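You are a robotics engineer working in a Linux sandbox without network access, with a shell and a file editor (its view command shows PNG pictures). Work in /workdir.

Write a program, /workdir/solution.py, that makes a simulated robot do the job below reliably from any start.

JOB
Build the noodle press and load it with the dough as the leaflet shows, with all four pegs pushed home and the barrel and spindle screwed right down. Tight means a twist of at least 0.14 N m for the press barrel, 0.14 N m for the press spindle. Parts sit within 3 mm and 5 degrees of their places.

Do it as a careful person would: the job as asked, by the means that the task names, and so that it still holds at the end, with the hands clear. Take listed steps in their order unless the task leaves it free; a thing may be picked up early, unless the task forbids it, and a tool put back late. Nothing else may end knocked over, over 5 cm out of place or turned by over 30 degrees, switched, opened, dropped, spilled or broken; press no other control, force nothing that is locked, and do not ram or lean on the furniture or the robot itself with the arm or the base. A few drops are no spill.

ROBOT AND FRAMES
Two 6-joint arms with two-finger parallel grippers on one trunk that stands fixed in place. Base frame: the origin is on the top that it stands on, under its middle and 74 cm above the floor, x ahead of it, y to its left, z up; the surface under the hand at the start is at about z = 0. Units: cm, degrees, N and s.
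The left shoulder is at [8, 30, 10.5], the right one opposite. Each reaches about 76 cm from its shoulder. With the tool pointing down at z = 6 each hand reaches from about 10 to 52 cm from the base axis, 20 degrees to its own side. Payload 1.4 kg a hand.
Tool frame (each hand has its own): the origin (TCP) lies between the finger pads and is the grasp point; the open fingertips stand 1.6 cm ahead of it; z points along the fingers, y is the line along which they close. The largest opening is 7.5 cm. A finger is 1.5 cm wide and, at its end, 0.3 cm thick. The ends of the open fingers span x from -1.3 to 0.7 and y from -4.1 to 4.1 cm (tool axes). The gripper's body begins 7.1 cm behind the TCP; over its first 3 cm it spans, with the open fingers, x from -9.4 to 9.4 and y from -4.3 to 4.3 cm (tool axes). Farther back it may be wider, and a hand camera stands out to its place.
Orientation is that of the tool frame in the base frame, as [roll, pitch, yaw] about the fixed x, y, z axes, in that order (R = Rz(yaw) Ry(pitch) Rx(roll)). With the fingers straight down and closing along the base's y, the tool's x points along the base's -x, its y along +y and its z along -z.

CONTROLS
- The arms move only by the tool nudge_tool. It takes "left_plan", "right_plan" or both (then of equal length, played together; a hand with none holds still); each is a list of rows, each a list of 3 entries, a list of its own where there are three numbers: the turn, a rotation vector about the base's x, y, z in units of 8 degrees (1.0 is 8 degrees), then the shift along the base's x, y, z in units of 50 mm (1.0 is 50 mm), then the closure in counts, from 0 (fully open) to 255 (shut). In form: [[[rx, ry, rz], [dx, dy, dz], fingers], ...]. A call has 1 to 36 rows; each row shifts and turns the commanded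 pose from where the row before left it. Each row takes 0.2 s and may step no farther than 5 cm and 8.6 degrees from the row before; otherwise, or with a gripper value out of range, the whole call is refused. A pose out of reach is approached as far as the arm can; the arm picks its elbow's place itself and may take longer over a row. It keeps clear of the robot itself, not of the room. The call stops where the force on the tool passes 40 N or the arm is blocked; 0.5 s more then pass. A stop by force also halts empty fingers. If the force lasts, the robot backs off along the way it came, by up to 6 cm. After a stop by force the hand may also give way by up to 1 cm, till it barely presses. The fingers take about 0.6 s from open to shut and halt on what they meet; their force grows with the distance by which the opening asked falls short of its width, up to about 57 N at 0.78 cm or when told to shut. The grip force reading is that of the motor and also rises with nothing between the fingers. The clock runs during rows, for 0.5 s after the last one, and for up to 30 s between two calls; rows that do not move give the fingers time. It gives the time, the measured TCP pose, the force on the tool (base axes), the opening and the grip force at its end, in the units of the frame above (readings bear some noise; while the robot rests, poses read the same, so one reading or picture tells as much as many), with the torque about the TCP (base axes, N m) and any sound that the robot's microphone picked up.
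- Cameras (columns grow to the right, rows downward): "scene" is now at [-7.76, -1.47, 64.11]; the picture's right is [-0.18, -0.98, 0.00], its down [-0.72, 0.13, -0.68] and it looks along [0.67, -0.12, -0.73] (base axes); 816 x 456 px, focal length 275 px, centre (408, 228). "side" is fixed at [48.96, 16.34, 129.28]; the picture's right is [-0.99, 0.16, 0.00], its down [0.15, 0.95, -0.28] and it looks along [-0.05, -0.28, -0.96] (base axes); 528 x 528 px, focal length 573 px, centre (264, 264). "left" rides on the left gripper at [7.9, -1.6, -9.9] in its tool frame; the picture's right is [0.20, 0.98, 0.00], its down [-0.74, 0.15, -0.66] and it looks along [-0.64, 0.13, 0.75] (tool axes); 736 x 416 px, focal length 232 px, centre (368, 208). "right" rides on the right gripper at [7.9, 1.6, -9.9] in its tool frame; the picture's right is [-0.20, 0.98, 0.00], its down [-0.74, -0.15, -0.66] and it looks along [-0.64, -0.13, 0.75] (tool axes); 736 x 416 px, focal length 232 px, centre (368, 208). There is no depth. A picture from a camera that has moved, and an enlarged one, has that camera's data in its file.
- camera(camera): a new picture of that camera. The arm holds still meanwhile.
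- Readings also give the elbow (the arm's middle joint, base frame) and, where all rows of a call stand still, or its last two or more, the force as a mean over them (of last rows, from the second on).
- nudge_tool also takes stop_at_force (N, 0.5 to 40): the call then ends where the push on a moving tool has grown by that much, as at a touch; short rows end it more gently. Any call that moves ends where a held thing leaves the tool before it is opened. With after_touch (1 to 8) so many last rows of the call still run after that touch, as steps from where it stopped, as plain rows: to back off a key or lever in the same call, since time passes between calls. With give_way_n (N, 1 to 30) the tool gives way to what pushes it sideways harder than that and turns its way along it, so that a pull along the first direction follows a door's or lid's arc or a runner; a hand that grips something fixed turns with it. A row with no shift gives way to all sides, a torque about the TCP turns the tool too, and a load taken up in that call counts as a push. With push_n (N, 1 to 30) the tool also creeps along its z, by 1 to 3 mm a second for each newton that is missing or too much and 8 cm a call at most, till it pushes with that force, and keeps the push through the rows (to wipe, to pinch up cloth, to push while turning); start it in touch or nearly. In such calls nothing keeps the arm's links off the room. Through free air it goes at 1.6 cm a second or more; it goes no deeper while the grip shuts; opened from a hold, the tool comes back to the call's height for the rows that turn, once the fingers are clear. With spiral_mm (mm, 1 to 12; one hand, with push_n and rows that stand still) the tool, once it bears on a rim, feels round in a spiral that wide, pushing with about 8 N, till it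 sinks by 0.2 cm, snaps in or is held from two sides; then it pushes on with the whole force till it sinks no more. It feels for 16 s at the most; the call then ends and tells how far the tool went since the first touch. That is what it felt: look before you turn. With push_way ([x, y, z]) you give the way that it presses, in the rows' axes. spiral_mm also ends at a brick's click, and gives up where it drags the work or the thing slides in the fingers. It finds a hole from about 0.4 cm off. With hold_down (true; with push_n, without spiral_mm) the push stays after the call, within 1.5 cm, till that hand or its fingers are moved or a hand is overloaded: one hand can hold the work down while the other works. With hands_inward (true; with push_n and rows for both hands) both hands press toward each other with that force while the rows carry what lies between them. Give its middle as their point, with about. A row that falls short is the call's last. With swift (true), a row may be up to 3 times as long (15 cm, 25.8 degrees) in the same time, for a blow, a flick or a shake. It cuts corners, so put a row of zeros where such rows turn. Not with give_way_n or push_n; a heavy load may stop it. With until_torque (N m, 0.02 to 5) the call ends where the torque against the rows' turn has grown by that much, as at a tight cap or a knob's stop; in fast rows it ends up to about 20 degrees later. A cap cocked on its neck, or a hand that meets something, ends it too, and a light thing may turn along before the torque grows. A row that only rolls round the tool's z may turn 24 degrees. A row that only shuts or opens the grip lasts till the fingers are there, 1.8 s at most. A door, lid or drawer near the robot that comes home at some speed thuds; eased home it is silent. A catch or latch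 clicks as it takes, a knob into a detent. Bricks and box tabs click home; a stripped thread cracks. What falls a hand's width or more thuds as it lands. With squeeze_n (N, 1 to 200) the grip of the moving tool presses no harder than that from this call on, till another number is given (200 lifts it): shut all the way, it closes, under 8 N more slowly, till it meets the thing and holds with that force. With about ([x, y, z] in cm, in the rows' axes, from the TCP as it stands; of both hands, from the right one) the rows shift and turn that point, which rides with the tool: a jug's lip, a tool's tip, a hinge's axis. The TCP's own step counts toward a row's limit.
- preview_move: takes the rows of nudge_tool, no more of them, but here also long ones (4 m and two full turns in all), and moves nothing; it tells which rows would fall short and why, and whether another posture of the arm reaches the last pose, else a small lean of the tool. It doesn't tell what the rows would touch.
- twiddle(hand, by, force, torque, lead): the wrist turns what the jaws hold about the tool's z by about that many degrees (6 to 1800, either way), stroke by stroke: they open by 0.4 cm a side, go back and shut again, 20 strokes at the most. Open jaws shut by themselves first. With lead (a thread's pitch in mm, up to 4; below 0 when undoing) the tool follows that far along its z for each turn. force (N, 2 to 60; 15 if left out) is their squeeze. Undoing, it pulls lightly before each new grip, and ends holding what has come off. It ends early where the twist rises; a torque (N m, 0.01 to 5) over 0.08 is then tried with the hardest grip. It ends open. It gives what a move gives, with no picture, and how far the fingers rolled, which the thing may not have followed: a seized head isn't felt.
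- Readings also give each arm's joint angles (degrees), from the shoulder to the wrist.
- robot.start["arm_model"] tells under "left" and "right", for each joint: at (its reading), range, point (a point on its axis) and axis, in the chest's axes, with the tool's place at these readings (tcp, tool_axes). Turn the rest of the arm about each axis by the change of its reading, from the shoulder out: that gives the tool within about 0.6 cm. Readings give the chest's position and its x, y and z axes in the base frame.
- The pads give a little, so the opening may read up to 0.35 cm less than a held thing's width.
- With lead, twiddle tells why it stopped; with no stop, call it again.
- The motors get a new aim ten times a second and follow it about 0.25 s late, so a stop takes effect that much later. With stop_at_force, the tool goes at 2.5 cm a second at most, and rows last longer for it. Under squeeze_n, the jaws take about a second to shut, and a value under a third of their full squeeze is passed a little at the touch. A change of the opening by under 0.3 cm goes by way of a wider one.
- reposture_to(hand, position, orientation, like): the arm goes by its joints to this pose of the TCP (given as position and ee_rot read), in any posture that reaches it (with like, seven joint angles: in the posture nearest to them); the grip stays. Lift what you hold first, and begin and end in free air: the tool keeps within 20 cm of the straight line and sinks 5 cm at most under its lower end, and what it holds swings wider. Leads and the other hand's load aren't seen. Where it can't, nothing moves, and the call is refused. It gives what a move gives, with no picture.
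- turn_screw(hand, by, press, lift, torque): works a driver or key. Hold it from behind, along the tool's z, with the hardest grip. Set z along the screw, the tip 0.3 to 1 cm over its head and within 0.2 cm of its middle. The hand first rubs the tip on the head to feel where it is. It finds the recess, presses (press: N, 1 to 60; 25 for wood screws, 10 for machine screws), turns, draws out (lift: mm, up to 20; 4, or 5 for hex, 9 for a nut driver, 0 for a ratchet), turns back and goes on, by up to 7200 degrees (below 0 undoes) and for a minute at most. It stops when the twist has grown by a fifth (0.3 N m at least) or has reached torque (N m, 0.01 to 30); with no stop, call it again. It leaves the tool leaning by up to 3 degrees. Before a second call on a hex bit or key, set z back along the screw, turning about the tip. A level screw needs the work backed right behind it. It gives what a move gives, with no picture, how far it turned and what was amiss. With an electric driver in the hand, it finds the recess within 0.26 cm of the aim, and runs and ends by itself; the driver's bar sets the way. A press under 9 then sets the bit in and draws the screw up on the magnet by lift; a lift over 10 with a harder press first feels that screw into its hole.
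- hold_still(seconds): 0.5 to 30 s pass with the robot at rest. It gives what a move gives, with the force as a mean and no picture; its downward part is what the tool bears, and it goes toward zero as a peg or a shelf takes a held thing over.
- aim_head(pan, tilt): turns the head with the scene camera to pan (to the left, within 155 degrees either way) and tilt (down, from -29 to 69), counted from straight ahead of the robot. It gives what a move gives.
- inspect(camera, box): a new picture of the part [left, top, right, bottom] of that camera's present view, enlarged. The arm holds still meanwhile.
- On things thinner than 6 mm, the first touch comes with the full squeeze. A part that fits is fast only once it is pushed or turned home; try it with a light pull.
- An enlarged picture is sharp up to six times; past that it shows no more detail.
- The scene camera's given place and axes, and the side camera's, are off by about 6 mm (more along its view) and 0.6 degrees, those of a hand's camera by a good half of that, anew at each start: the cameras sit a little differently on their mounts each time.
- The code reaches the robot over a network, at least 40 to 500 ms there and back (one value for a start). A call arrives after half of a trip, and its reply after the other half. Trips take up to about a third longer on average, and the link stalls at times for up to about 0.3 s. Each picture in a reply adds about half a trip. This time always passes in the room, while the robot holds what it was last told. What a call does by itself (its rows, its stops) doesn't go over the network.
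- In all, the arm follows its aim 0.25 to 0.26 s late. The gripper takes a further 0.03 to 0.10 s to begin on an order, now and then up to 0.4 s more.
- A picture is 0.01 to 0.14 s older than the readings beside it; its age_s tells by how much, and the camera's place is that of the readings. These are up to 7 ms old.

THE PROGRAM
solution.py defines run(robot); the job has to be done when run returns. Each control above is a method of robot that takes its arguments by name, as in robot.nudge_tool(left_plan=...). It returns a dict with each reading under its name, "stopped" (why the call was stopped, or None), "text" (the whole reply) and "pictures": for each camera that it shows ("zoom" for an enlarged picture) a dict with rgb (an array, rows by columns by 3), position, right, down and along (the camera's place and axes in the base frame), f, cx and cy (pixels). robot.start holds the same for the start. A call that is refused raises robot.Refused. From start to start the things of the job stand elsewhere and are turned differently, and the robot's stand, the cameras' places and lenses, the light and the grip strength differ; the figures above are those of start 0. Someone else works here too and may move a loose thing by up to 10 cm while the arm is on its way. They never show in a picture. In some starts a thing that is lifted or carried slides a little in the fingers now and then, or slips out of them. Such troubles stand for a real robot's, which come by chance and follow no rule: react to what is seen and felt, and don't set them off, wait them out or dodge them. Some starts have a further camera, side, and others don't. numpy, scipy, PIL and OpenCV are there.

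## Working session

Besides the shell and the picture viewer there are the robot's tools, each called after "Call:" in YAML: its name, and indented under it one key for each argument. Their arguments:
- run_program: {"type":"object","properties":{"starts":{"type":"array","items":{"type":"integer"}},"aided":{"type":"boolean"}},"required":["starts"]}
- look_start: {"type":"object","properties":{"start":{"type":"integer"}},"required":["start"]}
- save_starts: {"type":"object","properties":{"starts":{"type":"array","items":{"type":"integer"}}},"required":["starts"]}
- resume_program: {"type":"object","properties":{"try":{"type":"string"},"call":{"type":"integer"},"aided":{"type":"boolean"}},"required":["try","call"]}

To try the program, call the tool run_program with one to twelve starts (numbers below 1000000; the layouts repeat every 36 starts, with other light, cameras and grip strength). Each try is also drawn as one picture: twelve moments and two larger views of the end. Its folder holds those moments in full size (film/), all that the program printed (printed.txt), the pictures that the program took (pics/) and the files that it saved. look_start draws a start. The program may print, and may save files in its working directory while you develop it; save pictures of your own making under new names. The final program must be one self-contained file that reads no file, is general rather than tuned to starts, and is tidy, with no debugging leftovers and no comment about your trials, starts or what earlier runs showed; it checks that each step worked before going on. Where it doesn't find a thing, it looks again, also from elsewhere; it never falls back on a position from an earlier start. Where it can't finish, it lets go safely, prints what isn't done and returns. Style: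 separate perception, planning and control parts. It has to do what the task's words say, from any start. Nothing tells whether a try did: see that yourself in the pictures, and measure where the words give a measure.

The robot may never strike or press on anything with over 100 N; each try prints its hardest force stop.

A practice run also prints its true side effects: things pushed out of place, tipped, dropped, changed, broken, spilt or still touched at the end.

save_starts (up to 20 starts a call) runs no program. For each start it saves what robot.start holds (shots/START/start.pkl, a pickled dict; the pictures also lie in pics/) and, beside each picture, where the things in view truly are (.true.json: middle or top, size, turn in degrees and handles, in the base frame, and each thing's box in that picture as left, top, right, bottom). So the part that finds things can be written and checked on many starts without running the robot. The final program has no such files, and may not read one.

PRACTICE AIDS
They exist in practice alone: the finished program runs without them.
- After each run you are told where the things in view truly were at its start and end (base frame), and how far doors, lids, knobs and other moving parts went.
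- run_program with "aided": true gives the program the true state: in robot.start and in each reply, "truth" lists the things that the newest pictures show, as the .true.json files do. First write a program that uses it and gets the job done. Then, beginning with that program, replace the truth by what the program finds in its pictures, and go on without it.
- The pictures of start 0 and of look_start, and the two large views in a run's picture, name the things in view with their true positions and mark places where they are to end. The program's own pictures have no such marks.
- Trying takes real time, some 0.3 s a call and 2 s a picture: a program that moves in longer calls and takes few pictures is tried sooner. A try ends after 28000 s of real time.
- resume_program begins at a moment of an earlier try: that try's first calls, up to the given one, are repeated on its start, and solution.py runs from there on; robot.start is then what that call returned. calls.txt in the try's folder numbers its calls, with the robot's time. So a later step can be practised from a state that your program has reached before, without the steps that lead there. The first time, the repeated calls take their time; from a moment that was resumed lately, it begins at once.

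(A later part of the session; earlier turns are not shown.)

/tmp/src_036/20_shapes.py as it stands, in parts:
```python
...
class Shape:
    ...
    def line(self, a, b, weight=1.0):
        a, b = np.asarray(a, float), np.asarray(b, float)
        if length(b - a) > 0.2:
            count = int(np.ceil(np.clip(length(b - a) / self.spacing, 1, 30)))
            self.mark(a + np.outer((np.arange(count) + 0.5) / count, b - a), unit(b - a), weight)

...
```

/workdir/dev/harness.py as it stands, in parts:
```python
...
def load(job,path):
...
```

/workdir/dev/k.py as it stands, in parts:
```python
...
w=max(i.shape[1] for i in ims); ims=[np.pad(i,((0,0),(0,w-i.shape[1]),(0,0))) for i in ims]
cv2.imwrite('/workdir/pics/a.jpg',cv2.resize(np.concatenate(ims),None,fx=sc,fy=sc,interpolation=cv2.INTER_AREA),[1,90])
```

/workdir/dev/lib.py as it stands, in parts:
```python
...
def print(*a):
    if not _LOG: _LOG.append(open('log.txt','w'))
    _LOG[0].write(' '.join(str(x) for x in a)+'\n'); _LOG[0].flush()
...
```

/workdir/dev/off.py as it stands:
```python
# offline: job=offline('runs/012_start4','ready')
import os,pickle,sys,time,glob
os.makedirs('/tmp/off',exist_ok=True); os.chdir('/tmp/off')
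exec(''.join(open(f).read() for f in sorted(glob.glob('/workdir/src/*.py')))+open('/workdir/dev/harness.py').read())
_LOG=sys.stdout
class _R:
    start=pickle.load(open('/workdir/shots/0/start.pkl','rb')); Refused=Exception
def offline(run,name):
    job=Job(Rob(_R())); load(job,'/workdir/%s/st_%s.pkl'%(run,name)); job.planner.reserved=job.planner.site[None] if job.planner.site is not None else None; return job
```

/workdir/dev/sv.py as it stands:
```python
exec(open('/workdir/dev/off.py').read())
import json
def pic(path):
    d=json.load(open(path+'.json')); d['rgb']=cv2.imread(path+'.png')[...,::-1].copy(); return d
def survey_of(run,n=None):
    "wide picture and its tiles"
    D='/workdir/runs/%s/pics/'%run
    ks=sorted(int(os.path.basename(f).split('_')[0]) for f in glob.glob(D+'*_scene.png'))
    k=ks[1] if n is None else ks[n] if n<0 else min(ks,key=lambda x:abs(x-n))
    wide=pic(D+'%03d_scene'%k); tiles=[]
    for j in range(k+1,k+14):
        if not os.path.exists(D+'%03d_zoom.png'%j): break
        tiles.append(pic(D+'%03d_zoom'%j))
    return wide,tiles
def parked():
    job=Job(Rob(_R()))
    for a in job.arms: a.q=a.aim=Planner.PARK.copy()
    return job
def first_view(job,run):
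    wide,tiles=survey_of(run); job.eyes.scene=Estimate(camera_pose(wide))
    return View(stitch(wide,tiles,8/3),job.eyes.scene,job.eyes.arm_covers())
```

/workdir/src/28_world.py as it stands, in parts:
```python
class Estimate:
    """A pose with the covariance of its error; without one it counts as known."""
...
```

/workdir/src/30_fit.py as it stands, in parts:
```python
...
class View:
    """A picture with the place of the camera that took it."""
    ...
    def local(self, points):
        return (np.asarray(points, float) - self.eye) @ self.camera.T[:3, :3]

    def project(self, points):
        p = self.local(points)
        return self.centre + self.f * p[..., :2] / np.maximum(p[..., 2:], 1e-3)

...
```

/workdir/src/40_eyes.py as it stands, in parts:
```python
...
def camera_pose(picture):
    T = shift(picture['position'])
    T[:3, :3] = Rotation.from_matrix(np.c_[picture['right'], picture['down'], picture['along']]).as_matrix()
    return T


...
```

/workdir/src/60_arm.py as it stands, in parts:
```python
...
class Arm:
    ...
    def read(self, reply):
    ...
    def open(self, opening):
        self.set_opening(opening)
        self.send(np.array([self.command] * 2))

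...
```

```bash
cd /workdir; cat src/50_room.py; grep -n "def find_bar" -A28 src/30_fit.py; grep -n "^def locate" -A45 src/30_fit.py
```

```text
# ======================================================================
# Planning: free room and ways through it
# ======================================================================

class Stuck(Exception):
    """A step can't be done as things stand."""


FOLDED = np.array([-20.0, 78, 72, 90, 0])      # the outer five joints of an arm that is drawn in and up


def arm_balls(model, q, opening):
    """Centres and radii of balls that cover fingertips, fingers, palm and links, for many postures."""
    frames = model.frames(q)
    finger = FINGER_POINTS + np.multiply.outer(np.broadcast_to(opening, len(q)), [[0, 0.5, 0]])
    fingers = apply(frames[6], np.concatenate([finger, finger * [1, -1, 1]], 1))
    tips = np.tile(FINGER_POINTS[:, 2] > -1.5, 2)
    links = np.concatenate([apply(frames[joint], balls[:, :3]) for joint, balls in LINK_BALLS.items()], 1)
    return [(fingers[:, tips], 0.0), (fingers[:, ~tips], 0.0),
            (apply(frames[6], model.palm[:, :3]), model.palm[:, 3]),
            (links, np.concatenate(list(LINK_BALLS.values()))[:, 3])]


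def self_gap(linkage, q, opening):
    """How much nearer the robot would let the hand come to the feet, the shoulder and the upper arm."""
    finger = np.array([(-0.3, 0.1, -0.25), (0, 1.7, -5.9), (-4.3, -1.8, -6.4)])
    finger = finger + np.multiply.outer(np.broadcast_to(opening, len(q)), [[0, 0.5, 0]])
    camera = np.tile([8.5, -2 * linkage.sign, -11.1], (len(q), 1, 1))
    frames = linkage.frames(q)
    centres = apply(frames[6], np.concatenate([finger, finger * [1, -1, 1], camera], 1))
    from_feet = np.min([np.abs(centres - [6, y, 0]) for y in (-30, 30)], 0) - [0, 6.9, 4.5]
    from_shoulder = centres - apply(frames[1], [(0, 0, 0)]) + 0.6 * UP
    from_upper_arm = np.abs(apply(inverse(frames[1]), centres) - 13 * UP) - 13 * UP
    gaps = np.min([np.linalg.norm(np.maximum(from_feet, 0), axis=-1) - 3.7, np.linalg.norm(from_shoulder, axis=-1) - 4.5,
                   np.linalg.norm(np.maximum(from_upper_arm, 0), axis=-1) - 3.8], 0)
    return (gaps - [1.6, 1.5, 4.9, 1.6, 1.5, 4.9, 2.2]).min(1)


def arm_shape(model, q):
    """An arm's bulk as convex solids."""
    _, (fingers, _), (palm, radii), _ = arm_balls(model, q[None], OPEN)
    frames = model.frames(q)
    groups = [(apply(frames[joint], balls[:, :3]), balls[:, 3]) for joint, balls in LINK_BALLS.items()]
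    tips = apply(frames[6], [(0, side * 4.1, 1.6) for side in (-1, 1)])
    groups += [(palm[0], radii), (np.r_[fingers[0], tips], np.zeros(len(fingers[0]) + 2))]
    rays = unit([ray for ray in itertools.product((-1, 0, 1), repeat=3) if any(ray)])
    shape = Shape()
    for centres, radii in groups:
        outermost = np.argmax(centres @ rays.T + radii[:, None], 0)
        shape.solid(centres[outermost] + (radii[outermost, None] + 0.2) * rays)
    return shape


class Room:
    """The room that one arm has. Its fingers may touch the handled thing, which stands on floor."""
    LEAST = np.array([0.03, 0.25, 0.35, 1.0])
    WANTED = np.array([0.8, 1.3, 1.8, 3.0])
    CRUISING = np.array([2.5, 8.0])      # gap to things and height above the table on the way

    def __init__(self, model, bodies, handled=(), floor=0.0):
        self.model, self.floor = model, floor
        self.others, self.handled = Obstacles(bodies), Obstacles(handled)

    def gaps(self, q, opening):
        """The gaps of fingertips, fingers, palm and links to things, and their heights."""
        groups = arm_balls(self.model, q, opening)
        gaps = np.stack([self.others.gap(*group) for group in groups], 1)
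        gaps[:, 2] = np.minimum(gaps[:, 2], self_gap(self.model.linkage, q, opening) - 0.15)
        for k in (2, 3):
            gaps[:, k] = np.minimum(gaps[:, k], self.handled.gap(*groups[k]))
        (palm, radii), (links, thickness) = groups[2:]
        upper_arm = len(LINK_BALLS[1])
        apart = np.linalg.norm(palm[:, :, None] - links[:, None, :upper_arm], axis=-1)
        gaps[:, 3] = np.minimum(gaps[:, 3], (apart - radii[:, None] - thickness[:upper_arm]).min((1, 2)))
        return gaps, np.stack([(centres[..., 2] - radii).min(1) for centres, radii in groups], 1)

    def reach_cost(self, tools):
        q = self.model.solve(tools)
        margin = self.model.linkage.margin(q)
        near = np.maximum(margin, 0)
        return q, np.where(margin > 0, 2 * np.exp(-near / 7) + 3 * np.exp(-near / 2), np.inf)

    def cost(self, tools, opening):
        """How cramped the arm is with its tool at each of these poses; infinite where it can't be."""
        q, cost = self.reach_cost(tools)
        reached = np.isfinite(cost)
        if reached.any():
            gaps, heights = self.gaps(q[reached], np.broadcast_to(opening, cost.shape)[reached])
            heights -= self.floor
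            heights[:, 0] += np.where(heights[:, 0] > 0.05, 1, -1)
            gaps = np.minimum(gaps, heights)
            cramped = 3 * np.sum(np.maximum(1 - gaps / self.WANTED, 0) ** 2, 1)
            cost[reached] += np.where((gaps < self.LEAST).any(1), np.inf, cramped)
        return cost

    def leeway(self, q, opening, load):
        """The least gap and height of the arm and of the points that it carries in its tool's frame."""
        gaps, heights = self.gaps(q, opening)
        leeway = np.c_[gaps.min(1), heights.min(1)]
        if load is not None:
            points = apply(self.model.tool(q), load)
            leeway = np.minimum(leeway, np.c_[self.others.gap(points), points[..., 2].min(1)])
        return leeway

    def way_out(self, T, opening, load=None):
        """The end of the best straight move, up or back, that gets the tool clear of things."""
        backward = -T[:3, 2]
        flat = unit(backward * [1, 1, 0] + 0.05 * UP)
        best = -np.inf, T
        for direction in unit([UP, UP + backward, backward, flat + backward, flat]):
            tools = shift(np.outer(np.arange(0, 9.1, 0.75), direction)) @ T
            q, cost = self.reach_cost(tools)
            count = np.isfinite(np.cumsum(cost[1:])).sum() + 1
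            if count > 1 and np.isfinite(q[0]).all():
                gaps, heights = self.leeway(q[:count], opening, load).T
                worst = np.minimum.accumulate(np.minimum(gaps - min(gaps[0], 1.0), 0))
                scores = 6 * worst + gaps + 0.3 * np.minimum(heights, self.CRUISING[1])
                best = max(best, (scores.max(), tools[scores.argmax()]), key=lambda pair: pair[0])
        return best[1]

    def detours(self, start, goal, count, wild, random):
        """Postures beside the straight way. Unless wild, they leave the tool's tilt as it is."""
        linkage = self.model.linkage
        line = start + np.clip(random.uniform(-0.3, 1.3, (count, 1)), 0, 1) * (goal - start)
        tools = linkage.tool(line)
        offsets = (random.normal(size=(count, 3)) * [0.7, 0.7, 0.5] + 0.7 * UP) * random.uniform(2, 18, (count, 1))
        nodes = linkage.solve(shift(offsets) @ tools)
        folded = np.c_[line[:, 0], np.tile(FOLDED, (count, 1))]
        nodes = np.where(np.isfinite(nodes), nodes, line)
        nodes += min(1, 3 * wild) * random.random((count, 1)) ** 2 * (folded - nodes)
        return nodes + wild * random.normal(size=nodes.shape) * random.random((count, 1)) * [25, 25, 30, 45, 45, 70]

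    def exits(self, start):
        """Postures that lie straight above, behind and around one."""
        T = self.model.linkage.tool(start)
        rays = (rot_z(np.arange(0, 360, 45))[:, None] @ rot_y([-10, -45]))[..., :3, 0].reshape(-1, 3)
        q = self.model.linkage.solve(shift(np.r_[8 * rays, [4 * UP, 9 * UP, 15 * UP, -8 * T[:3, 2]]]) @ T)
        return q[np.isfinite(q).all(1)]

    def route(self, start, goal, opening, load=None):
        """Postures that lead from start to goal with room to spare, on straight lines of the joints."""
        linkage = self.model.linkage
        ends = np.array([start, goal])
        end_leeway = self.leeway(ends, opening, load)
        least_margin = min(linkage.margin(ends).min(), 5) - 1
        random = np.random.default_rng(0)

        def free(q):
            away = np.linalg.norm((q[:, None] - ends) * JOINT_SCALE, axis=-1)
            needed = np.minimum(self.CRUISING, (end_leeway + away[..., None] * [0.15, 0.5 * slack]).min(1))
            return np.all(self.leeway(q, opening, load) > needed * slack - 0.25, 1) & (linkage.margin(q) > least_margin)

        for count, slack, wild in ((40, 1.0, 0), (100, 0.8, 0.15), (200, 0.6, 0.4), (400, 0.4, 1)):
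            if free(joint_line(start, goal)).all():
                return ends
            trees = [Tree(end, free, self.exits(end)) for end in ends]
            for k, target in enumerate(self.detours(start, goal, count, wild, random)):
                one, other = trees[::-1] if k % 2 else trees
                one.grow(target)
                if other.grow(one.nodes[-1]):
                    return shortened(trees[0].last_branch()[::-1] + trees[1].last_branch()[1:], free)
        raise Stuck('there is no free way for the arm')


JOINT_SCALE = np.array([0.7, 0.7, 0.6, 0.35, 0.35, 0.2])      # about how many cm a degree moves the hand


def joint_line(a, b):
    return np.linspace(a, b, int(length((b - a) * JOINT_SCALE) / 1.3) + 3)


class Tree:
    """Postures that are linked to a root by free lines."""

    def __init__(self, root, free, first_targets):
        self.nodes, self.parents, self.free = [root], [None], free
        for target in first_targets:
            self.grow(target, 0)

    def grow(self, target, parent=None):
        """Goes from the nearest node toward a target as far as the way is free; tells whether it gets there."""
        if parent is None:
            parent = np.linalg.norm((np.array(self.nodes) - target) * JOINT_SCALE, axis=1).argmin()
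        line = joint_line(self.nodes[parent], target)
        steps = np.cumprod(self.free(line[1:])).sum()
        arrived = steps == len(line) - 1
        if arrived or steps > 2:
            for step in list(range(6, steps - 2, 6)) + [steps if arrived else steps - 1]:
                self.nodes.append(line[step])
                self.parents.append(parent)
                parent = len(self.nodes) - 1
        return arrived

    def last_branch(self):
        branch = [len(self.nodes) - 1]
        while self.parents[branch[-1]] is not None:
            branch.append(self.parents[branch[-1]])
        return [self.nodes[k] for k in branch]


def shortened(way, free):
    """The way without the corners that can be cut."""
    for _ in range(2):
        fine, way = np.concatenate([joint_line(a, b)[:-1:4] for a, b in zip(way, way[1:])] + [way[-1:]]), way[:1]
        at, way = 0, list(way)
        while at < len(fine) - 1:
            at = next((k for k in range(len(fine) - 1, at + 1, -1) if free(joint_line(fine[at], fine[k])).all()), at + 1)
            way.append(fine[at])
        way.reverse()
    return np.array(way)
253:def find_bar(sights, spindle):
254-    """Turns the spindle about its axis to where the views show its bar, and fits it there."""
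255-    turns, scores = np.arange(-90, 90, 6), []
256-    for pose in map(Estimate, spindle.T @ rot_z(turns)):
257-        bars = [Sight(sight.view, SPINDLE_BAR, pose, [*sight.others, (sight.shape, pose)]) for sight in sights]
258-        fit(bars, (0.18,))
259-        scores.append(sum(bar.weights @ (bar.support - 0.4) for bar in bars))
260-    spindle.T = spindle.T @ rot_z(turns[np.argmax(scores + 3 * (np.abs(turns) < 15))])
261-    axis = np.r_[spindle.T[:3, 2], 0, 0, 0]
262-    spindle.cov = spread(0.05, 0.03) + np.outer(axis, axis) * (5 * RAD) ** 2
263-    quality = fit(sights, (0.18, 0.09))[-1]
264-    spindle.cov = None
265-    return quality
266-
267-
268-def locate(sights, estimate, doubts, reaches, good=0.74):
269-    """Fits one thing to its sights; while that fits badly, wider doubts are searched. Gives the quality."""
270-    start, results = estimate.T, []
271-    for stage, doubt in enumerate(doubts):
272-        estimate.T, estimate.cov = start, doubt
273-        if stage:
274-            align(sights[-1:], estimate, 400)
275-        results.append((fit(sights, reaches, {estimate: start})[-1] - 0.02 * stage, estimate.T))
276-        if results[-1][0] > good:
277-            break
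278-    quality, estimate.T = max(results, key=lambda result: result[0])
279-    estimate.cov = None
280-    fit(sights, reaches[-1:])
281-    return quality
268:def locate(sights, estimate, doubts, reaches, good=0.74):
269-    """Fits one thing to its sights; while that fits badly, wider doubts are searched. Gives the quality."""
270-    start, results = estimate.T, []
271-    for stage, doubt in enumerate(doubts):
272-        estimate.T, estimate.cov = start, doubt
273-        if stage:
274-            align(sights[-1:], estimate, 400)
275-        results.append((fit(sights, reaches, {estimate: start})[-1] - 0.02 * stage, estimate.T))
276-        if results[-1][0] > good:
277-            break
278-    quality, estimate.T = max(results, key=lambda result: result[0])
279-    estimate.cov = None
280-    fit(sights, reaches[-1:])
281-    return quality
```

```bash
cd /workdir; for n in 9 17 18; do echo == $n; grep "MISHAP\|STOPPED\|PLAN\|FOUND\|CHECK\|REVIEW" runs/038_start$n/log.txt | tail -32 | cut -c1-200; done
```

```text
== 9
#380 t839 STOPPED stopped in row 17 (left hand): the torque grew by the amount asked; the commanded pose is now the measured one
#385 t846   CHECK k0385 barrel q mera=0.74 sure=0.72 sure=0.77 [0.00 -0.02 -0.01 | -0.0 -0.0 0.0] (-0.05 0.03 10.61 y10.2 t0.0) True
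#387 t851 STOPPED stopped in row 3 (left hand): the torque grew by the amount asked; the commanded pose is now the measured one
#394 t860   CHECK k0394 barrel q mera=0.76 sure=0.74 sure=0.78 [0.02 0.01 0.01 | 0.1 -0.1 0.0] (-0.04 0.04 10.61 y7.1 t0.1) True
#394 t860  PLAN right dough (40.71 -32.60 0.42 y-33.4 t0.1) cost 2.1 grip 3 tool tilt 45 head -18 put None cpu 0.0
#429 t936   CHECK k0429 dough True
#429 t936  PLAN left plunger (17.55 -31.81 -0.01 y-51.0 t0.0) cost 1.2 grip 3 tool tilt 45 head -96 put None cpu 0.1
#453 t987   CHECK k0453 plunger q mera=0.77 sure=0.78 sure=0.85 [-0.03 -0.04 -0.05 | 0.3 0.1 0.0] (-0.03 -0.04 15.08 y-90.0 t0.3) True
#453 t987  PLAN left beam (31.52 48.76 0.49 y75.6 t0.2) cost 4.4 grip 2 tool tilt 20 head 76 put (13.00 0.00 0.00 y100.0 t0.0) cpu 1.0
#468 t1026  PLAN right beam (13.00 0.00 0.00 y-80.0 t0.0) cost 1.4 grip 5 tool tilt 46 head 100 put None cpu 0.1
#500 t1098   CHECK k0500 beam q mera=0.70 sure=0.73 sure=0.76 [0.00 -0.03 0.00 | 0.3 -0.0 -0.1] (0.00 -0.03 21.40 y-0.1 t0.3) True
#500 t1098  PLAN right peg (28.61 -32.45 0.49 y-166.9 t0.0) cost 4.2 grip 21 tool tilt 20 head -77 put (30.50 -28.00 0.50 y160.0 t0.0) cpu 2.1
#515 t1132  PLAN right peg (30.50 -28.00 0.50 y160.0 t0.0) cost 1.2 grip 12 tool tilt 47 head 70 put None cpu 0.1
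#544 t1195   CHECK k0544 first upper peg q mera=0.74 sure=0.79 sure=0.89 [-0.20 0.09 -0.01 | 1.2 0.2 -1.2] (-10.24 0.09 23.39 y-1.2 t1.2) True
#557 t1227  PLAN left peg (2.88 -6.90 0.00 y9.6 t0.0) cost 8.7 grip 30 tool tilt 20 head -18 put (34.00 45.50 0.50 y-80.0 t0.0) cpu 0.7
#575 t1279  PLAN left peg (34.00 45.50 0.50 y-80.0 t0.0) cost 1.0 grip 14 tool tilt 40 head 10 put None cpu 0.0
#595 t1318   CHECK k0595 second upper peg q mera=0.77 sure=0.85 sure=0.85 [-0.00 -0.01 -0.03 | 0.3 -0.5 -0.5] (9.69 -0.01 23.37 y179.5 t0.6) True
#606 t1346  PLAN right spindle (43.77 -23.96 0.42 y87.2 t0.3) cost 0.6 grip 4 tool tilt 54 head 67 put None cpu 0.0
#620 t1376 MISHAP Mishap the part has left the fingers send < follow < trace < slide < pick < make < take_for < fit_part < do_step < insist
#621 t1377 STOPPED stopped in row 1 (right hand): the held thing left the tool; the commanded pose is now the measured one
#621 t1377 MISHAP Mishap stopped in row 1 (right hand): the held thing left the tool; the commanded pose is now the measured one send < follow < trace < slide < clear_hands < take_stock < insist
#630 t1384   REVIEW missing ['spindle'] cpu 0.1
#630 t1384   FOUND [('spindle', '(43.56 -24.01 0.45 y76.2 t0.2)')] cpu 1.9
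#630 t1384  PLAN right spindle (43.56 -24.01 0.45 y76.2 t0.2) cost 0.8 grip 3 tool tilt 46 head 56 put None cpu 0.0
#638 t1409 STOPPED stopped in row 10 (right hand): the held thing left the tool; the commanded pose is now the measured one
#639 t1412 MISHAP Mishap stopped in row 10 (right hand): the held thing left the tool; the commanded pose is now the measured one send < follow < go < travel < insert < fit_part < do_step < insist
#648 t1419   REVIEW missing ['spindle'] cpu 0.1
#648 t1419   FOUND [('spindle', '(40.10 -21.49 -0.16 y89.1 t76.3)')] cpu 3.8
#648 t1419 MISHAP Stuck no arm can take the spindle and bring it to its place next_move < move_to_seat < take_for < fit_part < do_step < insist
#655 t1419   REVIEW missing [] cpu 0.1
#655 t1419   FOUND [] cpu 0.0
#655 t1419 MISHAP Stuck no arm can take the spindle and bring it to its place next_move < move_to_seat < take_for < fit_part < do_step < insist
== 17
#391 t790 STOPPED stopped in row 12 (right hand): the torque grew by the amount asked; the commanded pose is now the measured one
#396 t800 STOPPED stopped in row 3 (right hand): the torque grew by the amount asked; the commanded pose is now the measured one
#401 t808 STOPPED stopped in row 3 (right hand): the torque grew by the amount asked; the commanded pose is now the measured one
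#406 t813   CHECK k0406 barrel q mera=0.75 sure=0.74 sure=0.78 [0.02 -0.00 -0.01 | 0.1 -0.1 0.0] (-0.04 0.03 10.60 y22.2 t0.1) True
#408 t817 STOPPED stopped in row 3 (right hand): the torque grew by the amount asked; the commanded pose is now the measured one
#413 t822   CHECK k0413 barrel q mera=0.76 sure=0.75 sure=0.80 [0.01 -0.01 -0.01 | 0.1 -0.0 0.0] (-0.03 0.02 10.58 y18.5 t0.1) True
#415 t825 STOPPED stopped in row 3 (right hand): the torque grew by the amount asked; the commanded pose is now the measured one
#422 t834   CHECK k0422 barrel q mera=0.76 sure=0.77 sure=0.80 [0.02 0.02 0.03 | -0.0 -0.1 -0.0] (-0.01 0.04 10.61 y16.6 t0.1) True
#422 t834  PLAN right dough (35.41 -57.87 0.39 y-52.8 t0.2) cost 1.8 grip 2 tool tilt 32 head -8 put None cpu 0.1
#449 t883   CHECK k0449 dough True
#449 t883  PLAN right plunger (52.13 -50.36 0.49 y-39.4 t0.1) cost 0.5 grip 2 tool tilt 32 head 6 put None cpu 0.1
#472 t920   CHECK k0472 plunger q mera=0.72 sure=0.69 sure=0.82 [0.05 0.11 -0.05 | 0.2 -0.1 -0.0] (0.05 0.11 15.08 y-75.0 t0.2) True
#472 t920  PLAN right beam (33.04 18.26 0.48 y108.2 t0.1) cost 4.0 grip 4 tool tilt 41 head 108 put None cpu 0.0
#500 t969   CHECK k0500 beam q mera=0.78 sure=0.80 sure=0.80 [0.08 0.02 -0.01 | 1.0 0.0 -0.2] (0.08 0.02 21.39 y-0.2 t1.0) True
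#500 t969  PLAN right peg (40.74 -67.84 -0.02 y74.0 t0.1) cost 0.8 grip 12 tool tilt 47 head -16 put None cpu 0.1
#523 t1009   CHECK k0523 first upper peg q mera=0.75 sure=0.80 sure=0.86 [0.02 0.11 0.03 | 1.5 0.8 0.2] (-9.93 0.11 23.43 y0.2 t1.7) True
#539 t1044  PLAN right peg (29.74 -47.35 0.48 y-89.6 t0.1) cost 3.4 grip 3 tool tilt 35 head -90 put (13.00 0.00 0.00 y140.0 t0.0) cpu 1.0
#555 t1084  PLAN left peg (13.00 0.00 0.00 y140.0 t0.0) cost 0.8 grip 15 tool tilt 47 head -130 put None cpu 0.1
#582 t1133   CHECK k0582 second upper peg q mera=0.70 sure=0.61 sure=0.84 [0.12 -0.08 -0.05 | 2.0 -0.5 -0.1] (10.04 -0.08 23.35 y179.9 t2.1) True
#594 t1156 MISHAP Stuck no arm can take the spindle and bring it to its place next_move < move_to_seat < take_for < fit_part < do_step < insist
#603 t1162   REVIEW missing [] cpu 0.2
#603 t1162   FOUND [] cpu 0.0
#603 t1162 MISHAP Stuck no arm can take the spindle and bring it to its place next_move < move_to_seat < take_for < fit_part < do_step < insist
#610 t1162   REVIEW missing [] cpu 0.2
#610 t1162   FOUND [] cpu 0.0
#610 t1162 MISHAP Stuck no arm can take the spindle and bring it to its place next_move < move_to_seat < take_for < fit_part < do_step < insist
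#617 t1162   REVIEW missing [] cpu 0.2
#617 t1162   FOUND [] cpu 0.0
#617 t1162 MISHAP Stuck no arm can take the spindle and bring it to its place next_move < move_to_seat < take_for < fit_part < do_step < insist
#624 t1162   REVIEW missing [] cpu 0.2
#624 t1162   FOUND [] cpu 0.0
#624 t1162 MISHAP Stuck no arm can take the spindle and bring it to its place next_move < move_to_seat < take_for < fit_part < do_step < insist
== 18
#38 t66   FOUND [('peg', '(11.99 -61.06 0.01 y-176.9 t0.0)')] cpu 0.5
#38 t66  PLAN base left cost 0.87 17 of 17 tilt 20 (39.03 3.66 0.00 y176.5 t0.0) (33.50 -4.00 0.00 y-95.8 t0.0) cpu 0.7
#47 t108 STOPPED stopped in row 18 (left hand): the held thing left the tool; the commanded pose is now the measured one
#48 t110 MISHAP Mishap stopped in row 18 (left hand): the held thing left the tool; the commanded pose is now the measured one send < follow < trace < carry_base < place_base < insist
#60 t116   REVIEW missing ['base'] cpu 0.6
#60 t116   FOUND [('base', '(37.67 2.02 0.18 y11.6 t0.2)')] cpu 0.9
#60 t116  PLAN base right cost 0.69 15 of 15 tilt 20 (37.67 2.02 0.00 y11.6 t0.0) (33.50 -4.00 0.00 y84.2 t0.0) cpu 0.7
#78 t157  PLAN left post (45.60 37.46 0.50 y-103.1 t0.4) cost 1.3 grip 0 tool tilt 60 head -13 put None cpu 0.0
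#104 t204   CHECK k0104 first post q mera=0.73 sure=0.79 sure=0.81 [0.02 -0.06 0.02 | 0.2 0.0 0.3] (-7.98 -0.06 0.72 y-179.7 t0.2) True
#104 t204  PLAN left post (43.56 28.70 0.55 y-103.1 t0.4) cost 1.3 grip 0 tool tilt 60 head -13 put None cpu 0.0
#126 t247   CHECK k0126 second post q mera=0.80 sure=0.83 sure=0.84 [0.01 -0.02 0.01 | 0.0 -0.1 0.2] (8.01 -0.02 0.71 y-179.8 t0.1) True
#126 t247  PLAN right bowl (41.24 -27.35 0.57 y-29.2 t0.5) cost 1.2 grip 3 tool tilt 43 head 15 put None cpu 0.1
#150 t292   CHECK k0150 bowl q mera=0.71 sure=0.74 sure=0.66 [-0.01 -0.01 0.01 | 0.1 -0.2 -0.0] (-0.01 -0.01 2.71 y60.0 t0.3) True
#150 t292  PLAN left bed (35.32 35.31 0.49 y76.8 t0.7) cost 0.6 grip 29 tool tilt 47 head -28 put None cpu 0.0
#180 t346   CHECK k0180 bed q mera=0.76 sure=0.74 sure=0.77 [0.03 0.03 -0.00 | 0.0 -0.0 -0.1] (0.03 0.03 8.80 y179.9 t0.0) True
#180 t346  PLAN right peg (11.99 -61.06 0.01 y-176.9 t0.0) cost 5.2 grip 1 tool tilt 0 head -177 put (20.00 -56.00 0.00 y0.0 t0.0) cpu 2.0
#190 t369 MISHAP Mishap the fingers shut to 0.0 cm on the peg pick < make < take_for < fit_part < do_step < insist
#202 t377   REVIEW missing [] cpu 0.5
#202 t377   FOUND [] cpu 0.0
#202 t377  PLAN right peg (11.99 -61.85 -0.01 y-179.3 t0.1) cost 5.2 grip 0 tool tilt 15 head -180 put (20.00 -56.00 0.00 y0.0 t0.0) cpu 2.0
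#205 t387 MISHAP Mishap the peg is not where it was approach < pick < make < take_for < fit_part < do_step < insist
#217 t395   REVIEW missing ['peg'] cpu 0.4
#217 t395   FOUND [] cpu 5.4
#220 t407   CHECK k0220 first lower peg q mera=0.70 sure=0.60 sure=0.61 [0.30 -1.74 -1.47 | -0.2 -3.0 2.6] (-9.50 -1.74 9.08 y2.6 t3.0) False
#220 t407  PLAN right peg (33.99 -13.14 9.17 y86.4 t2.8) cost 13.1 grip 12 tool tilt 49 head 11 put (16.50 14.00 0.00 y100.0 t0.0) cpu 0.5
#232 t425 MISHAP Mishap the fingers shut to 0.0 cm on the peg pick < make < take_for < fit_part < do_step < insist
#244 t430   REVIEW missing [] cpu 0.5
#244 t430   FOUND [] cpu 0.0
#244 t430 MISHAP Stuck no arm can take the peg and bring it to its place next_move < move_to_seat < take_for < fit_part < do_step < insist
#254 t430   REVIEW missing [] cpu 0.5
#254 t430   FOUND [] cpu 0.0
#254 t430 MISHAP Stuck no arm can take the peg and bring it to its place next_move < move_to_seat < take_for < fit_part < do_step < insist
```

```bash
cd /workdir; python - <<'E'
import json,glob
import numpy as np
for n in range(26):
    f=glob.glob('shots/%d/**/*scene.true.json'%n,recursive=True)
    d=json.load(open(f[0]))
    if n==0: print(json.dumps(d)[:1500])
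    th=d if isinstance(d,list) else d.get('things',d)
    sp=[t for t in th if 'spindle' in t['name']]
    tr=[t for t in th if 'tray' in t['name']]
    print(n,[(t.get('middle',t.get('top')),t.get('size')) for t in sp],[(t['name'][:5],t.get('middle',t.get('top'))) for t in tr])
E
```

```text
{"time_s": 0.0, "things": [{"name": "press base", "centre": [55.2, -8.8, 1.6], "size": [23.0, 11.0, 3.2], "yaw": 91.0, "tilt": 0, "foot_top_z": [0.0, 3.2], "box": [359, 202, 435, 240]}, {"name": "press post", "centre": [48.8, 22.8, 13.3], "size": [1.6, 5.6, 25.3], "yaw": -94.0, "tilt": 0, "foot_top_z": [0.6, 25.9], "box": [257, 178, 296, 252]}, {"name": "press post", "centre": [48.2, 13.8, 13.3], "size": [1.6, 5.6, 25.3], "yaw": -94.0, "tilt": 0, "foot_top_z": [0.6, 25.9], "box": [297, 176, 326, 250]}, {"name": "steel bowl", "centre": [46.7, -42.0, 2.7], "size": [10.0, 9.8, 4.4], "yaw": -90.0, "tilt": 0, "foot_top_z": [0.5, 4.9], "box": [489, 207, 522, 234]}, {"name": "press bed", "centre": [39.0, 19.0, 1.8], "size": [23.0, 5.6, 2.6], "yaw": -94.0, "tilt": 0, "foot_top_z": [0.5, 3.1], "box": [257, 260, 347, 288]}, {"name": "noodle die", "centre": [47.9, -24.3, 0.8], "size": [3.9, 3.9, 1.5], "yaw": 87.0, "tilt": 0, "foot_top_z": [0.0, 1.5], "box": [442, 226, 454, 236]}, {"name": "rice dough", "centre": [33.8, -54.2, 1.9], "size": [3.6, 3.6, 2.8], "yaw": 6.0, "tilt": 0, "foot_top_z": [0.5, 3.3], "box": [553, 244, 569, 258]}, {"name": "press plunger", "centre": [24.0, -25.1, 2.4], "size": [3.8, 3.8, 4.8], "yaw": -163.0, "tilt": 0, "foot_top_z": [0.0, 4.8], "box": [468, 287, 484, 306]}, {"name": "press beam", "centre": [31.8, 18.9, 1.5], "size": [23.0, 4.2, 2.0], "yaw": -92.0, "tilt": 0, "foot_top_z": [0.5, 2.5], "box": [251, 282, 348, 312]}, {"name": "press peg", "centre": [28.2
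0 [(None, [6.0, 3.0, 7.7])] [('frame', None)]
1 [(None, [6.0, 3.0, 7.7])] [('fitti', None)]
2 [(None, [6.0, 3.0, 7.7])] [('frame', None)]
3 [(None, [6.0, 3.0, 7.7])] [('fitti', None)]
4 [(None, [6.0, 3.0, 7.7])] [('fitti', None)]
5 [(None, [6.0, 3.0, 7.7])] [('fitti', None)]
6 [(None, [6.0, 3.0, 7.7])] [('frame', None)]
7 [(None, [6.0, 3.0, 7.7])] [('fitti', None)]
8 [(None, [6.0, 3.0, 7.7])] [('fitti', None)]
9 [(None, [6.0, 3.0, 7.7])] [('fitti', None)]
10 [(None, [6.0, 3.0, 7.7])] [('fitti', None)]
11 [(None, [6.0, 3.0, 7.7])] [('fitti', None)]
12 [(None, [6.0, 3.0, 7.7])] [('fitti', None)]
13 [(None, [6.0, 3.0, 7.7])] [('frame', None)]
14 [(None, [6.0, 3.0, 7.7])] [('frame', None)]
15 [(None, [6.0, 3.0, 7.7])] [('fitti', None)]
16 [(None, [6.0, 3.0, 7.7])] [('fitti', None)]
17 [(None, [6.0, 3.0, 7.7])] [('frame', None)]
18 [(None, [6.0, 3.0, 7.7])] [('frame', None)]
19 [(None, [6.0, 3.0, 7.7])] [('fitti', None)]
20 [(None, [6.0, 3.0, 7.7])] [('frame', None)]
21 [(None, [6.0, 3.0, 7.7])] [('frame', None)]
22 [(None, [6.0, 3.0, 7.7])] [('fitti', None)]
23 [(None, [6.0, 3.0, 7.7])] [('frame', None)]
24 [(None, [6.0, 3.0, 7.7])] [('frame', None)]
25 [(None, [6.0, 3.0, 7.7])] [('frame', None)]
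```

```bash
cd /workdir; python - <<'E'
import json,glob
import numpy as np
for n in range(26):
    names={}
    for f in glob.glob('shots/%d/**/*.true.json'%n,recursive=True):
        d=json.load(open(f))
        for t in d['things']: names[(t['name'],tuple(t['centre']))]=t
    th=list(names.values())
    tr={t['name'][:5]:t for t in th if 'tray' in t['name']}
    parts=[t for t in th if t['name'].startswith(('press','steel','noodle','rice'))]
    others=[(t['name'],t['centre'][:2]) for t in th if t not in parts and 'tray' not in t['name']]
    print(n,len(parts),[(k,t['centre'][:2],t['yaw']) for k,t in tr.items()],'y %.0f..%.0f x %.0f..%.0f'%(min(t['centre'][1] for t in parts),max(t['centre'][1] for t in parts),min(t['centre'][0] for t in parts),max(t['centre'][0] for t in parts)),[(t['name'],t['tilt']) for t in parts if t['tilt']>2],others[:3])
E
grep -n "FOUND\|SITE" runs/038_start17/log.txt | head; ls runs/038_start17 | head -30
```

```text
0 15 [('frame', [37.5, 19.1], -94.0)] y -66..23 x 13..55 [] []
1 15 [('fitti', [37.2, -17.5], -90.0)] y -38..57 x 10..54 [] []
2 15 [('frame', [37.5, 19.8], -91.0)] y -67..24 x 3..54 [] []
3 15 [('fitti', [37.2, -17.5], -90.0)] y -37..54 x 13..48 [] []
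4 15 [('fitti', [32.2, -22.5], -90.0)] y -43..49 x 5..53 [] []
5 15 [('fitti', [37.2, -17.5], -90.0)] y -34..52 x 11..58 [] []
6 15 [('frame', [33.9, 30.1], -99.0)] y -57..33 x 14..50 [] []
7 15 [('fitti', [32.2, -12.5], -90.0)] y -28..63 x 18..50 [] []
8 15 [('fitti', [32.2, -12.5], -90.0)] y -32..56 x 19..49 [] []
9 15 [('fitti', [37.2, -22.5], -90.0)] y -33..48 x 11..52 [] []
10 15 [('fitti', [37.2, -17.5], -90.0)] y -36..57 x 12..59 [] []
11 15 [('fitti', [37.2, -12.5], -90.0)] y -32..61 x 9..47 [] []
12 15 [('fitti', [35.6, -35.0], -88.0)] y -60..34 x 10..51 [] []
13 15 [('frame', [36.5, 21.2], -91.0)] y -67..26 x 10..49 [] []
14 15 [('frame', [36.6, 26.7], -94.0)] y -60..30 x 12..48 [] []
15 15 [('fitti', [37.2, -27.5], -90.0)] y -51..45 x 14..64 [] []
16 15 [('fitti', [37.2, -17.5], -90.0)] y -32..54 x 8..50 [] []
17 15 [('frame', [39.6, 19.9], -72.0)] y -68..28 x 14..58 [('press spindle', 88)] []
18 15 [('frame', [35.5, 35.6], -104.0)] y -53..37 x 10..47 [] []
19 15 [('fitti', [37.2, -27.5], -90.0)] y -48..43 x 5..48 [] []
20 15 [('frame', [41.0, 14.0], -104.0)] y -62..16 x 8..53 [] []
21 15 [('frame', [35.0, 46.3], -95.0)] y -36..50 x 17..49 [] []
22 15 [('fitti', [37.2, -17.5], -90.0)] y -37..54 x 13..48 [] []
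23 15 [('frame', [39.1, 44.9], -81.0)] y -37..51 x 11..51 [('steel bowl', 3)] []
24 15 [('frame', [38.6, 31.0], -112.0)] y -59..34 x 9..56 [] []
25 15 [('frame', [34.2, 28.6], -99.0)] y -59..31 x 21..60 [] []
7:#14 t16   FOUND 14 cpu 12.8
28:#35 t71   FOUND [('peg', '(15.35 -57.81 -0.03 y-3.5 t0.0)')] cpu 0.4
29:#35 t71  SITE (38.00 -10.00 0.00 y77.9 t0.0) cpu 12.4
607:#603 t1162   FOUND [] cpu 0.0
610:#610 t1162   FOUND [] cpu 0.0
613:#617 t1162   FOUND [] cpu 0.0
616:#624 t1162   FOUND [] cpu 0.0
calls.txt
film
film.png
k0017.jpg
k0019.jpg
k0021.jpg
k0023.jpg
k0027.jpg
k0029.jpg
k0031.jpg
k0033.jpg
k0037.jpg
k0053.jpg
k0056.jpg
k0063.jpg
k0067.jpg
k0080.jpg
k0082.jpg
k0089.jpg
k0099.jpg
k0111.jpg
k0113.jpg
k0121.jpg
k0124.jpg
k0132.jpg
k0135.jpg
k0145.jpg
k0159.jpg
k0162.jpg
k0171.jpg
```

```bash
cd /workdir; export OMP_NUM_THREADS=1; cat > /tmp/top.py <<'E'
exec(open('/workdir/dev/sv.py').read())
ims=[]
for run in ['038_start17','038_start18','038_start9','038_start11','038_start20','038_start5']:
    wide,tiles=survey_of(run); v=View(wide,Estimate(camera_pose(wide)))
    xs=np.arange(80,-20,-0.33); ys=np.arange(100,-100,-0.33)
    P=np.stack(list(np.meshgrid(xs,ys,indexing='ij'))+[np.zeros((len(xs),len(ys)))],-1)
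    px=v.project(P).astype(np.float32); px[v.local(P)[...,2]<1]=-5
    im=cv2.remap(wide['rgb'],px[...,0],px[...,1],cv2.INTER_LINEAR)
    for y in range(-80,81,20): cv2.line(im,(int((100-y)/.33),0),(int((100-y)/.33),12),(255,0,0),1); cv2.putText(im,str(y),(int((100-y)/.33)-10,24),0,.4,(255,0,0))
    for x in range(0,61,20): cv2.putText(im,'-%d'%x,(0,int((80-x)/.33)+3),0,.4,(255,0,0))
    cv2.putText(im,run,(30,290),0,.6,(0,255,0)); ims.append(im)
cv2.imwrite('/workdir/pics/a.jpg',np.concatenate([np.concatenate(ims[i:i+2],1) for i in (0,2,4)])[...,::-1])
E
python /tmp/top.py; cat src/35_calibration.py | head -40
```

```text
# ======================================================================
# Perception: where the arms truly are
# ======================================================================

class ArmModel:
    """Where an arm's links, hand and camera truly are, given what its motors read.

    The joints have offsets and bend under load, the foot stands a little off, and a small
    rest depends on the posture. The hand camera's pictures teach all of that."""
    OFFSET, BEND, FOOT, REST = (slice(k, k + 6) for k in range(0, 24, 6))
    REST_SPREAD = spread(0.25, 0.15)

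    def __init__(self, side):
        self.linkage = Linkage(side)
        s = self.linkage.sign
        self.mount = shift(7.9, -1.6 * s, -9.9) @ rot_z(90 - 11.6 * s) @ rot_x(-41.1)
        self.palm = np.r_[PALM_BALLS, camera_balls(self.mount[:3, 3])]
        self.load = 0.0
        self.state = np.r_[0, 0.3, 0, 0, 0, 0, 0, 0.045, 0.045, 0.33, 0.65, 0.1,
                           0, -0.97 * RAD, 0, 0, 0, -0.17, np.zeros(6)]
        self.cov = np.diag(np.r_[0.7, 0.4, 0.4, 2.0, 1.6, 2.3, 0.001, 0.02, 0.04, 0.1, 0.3, 0.3, np.zeros(12)] ** 2)
        self.cov[self.FOOT, self.FOOT] = spread((0.25, 0.35, 0.1), (0.9, 0.6, 0.25))
        self.cov[self.REST, self.REST] = self.REST_SPREAD

    def _footing(self, state):
        return moved(shift(self.linkage.foot), state[self.FOOT]) @ shift(-self.linkage.foot)

    def _bend(self, q, state):
        return state[self.OFFSET] + state[self.BEND] * self.linkage.gravity(q, self.load)

    def frames(self, q, state=None):
        state = self.state if state is None else state
        footing = self._footing(state)
        frames = [footing @ frame for frame in self.linkage.frames(q + self._bend(q, state))]
        return frames[:6] + [moved(frames[6], state[self.REST])]

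    def tool(self, q):
        return self.frames(q)[6]
```

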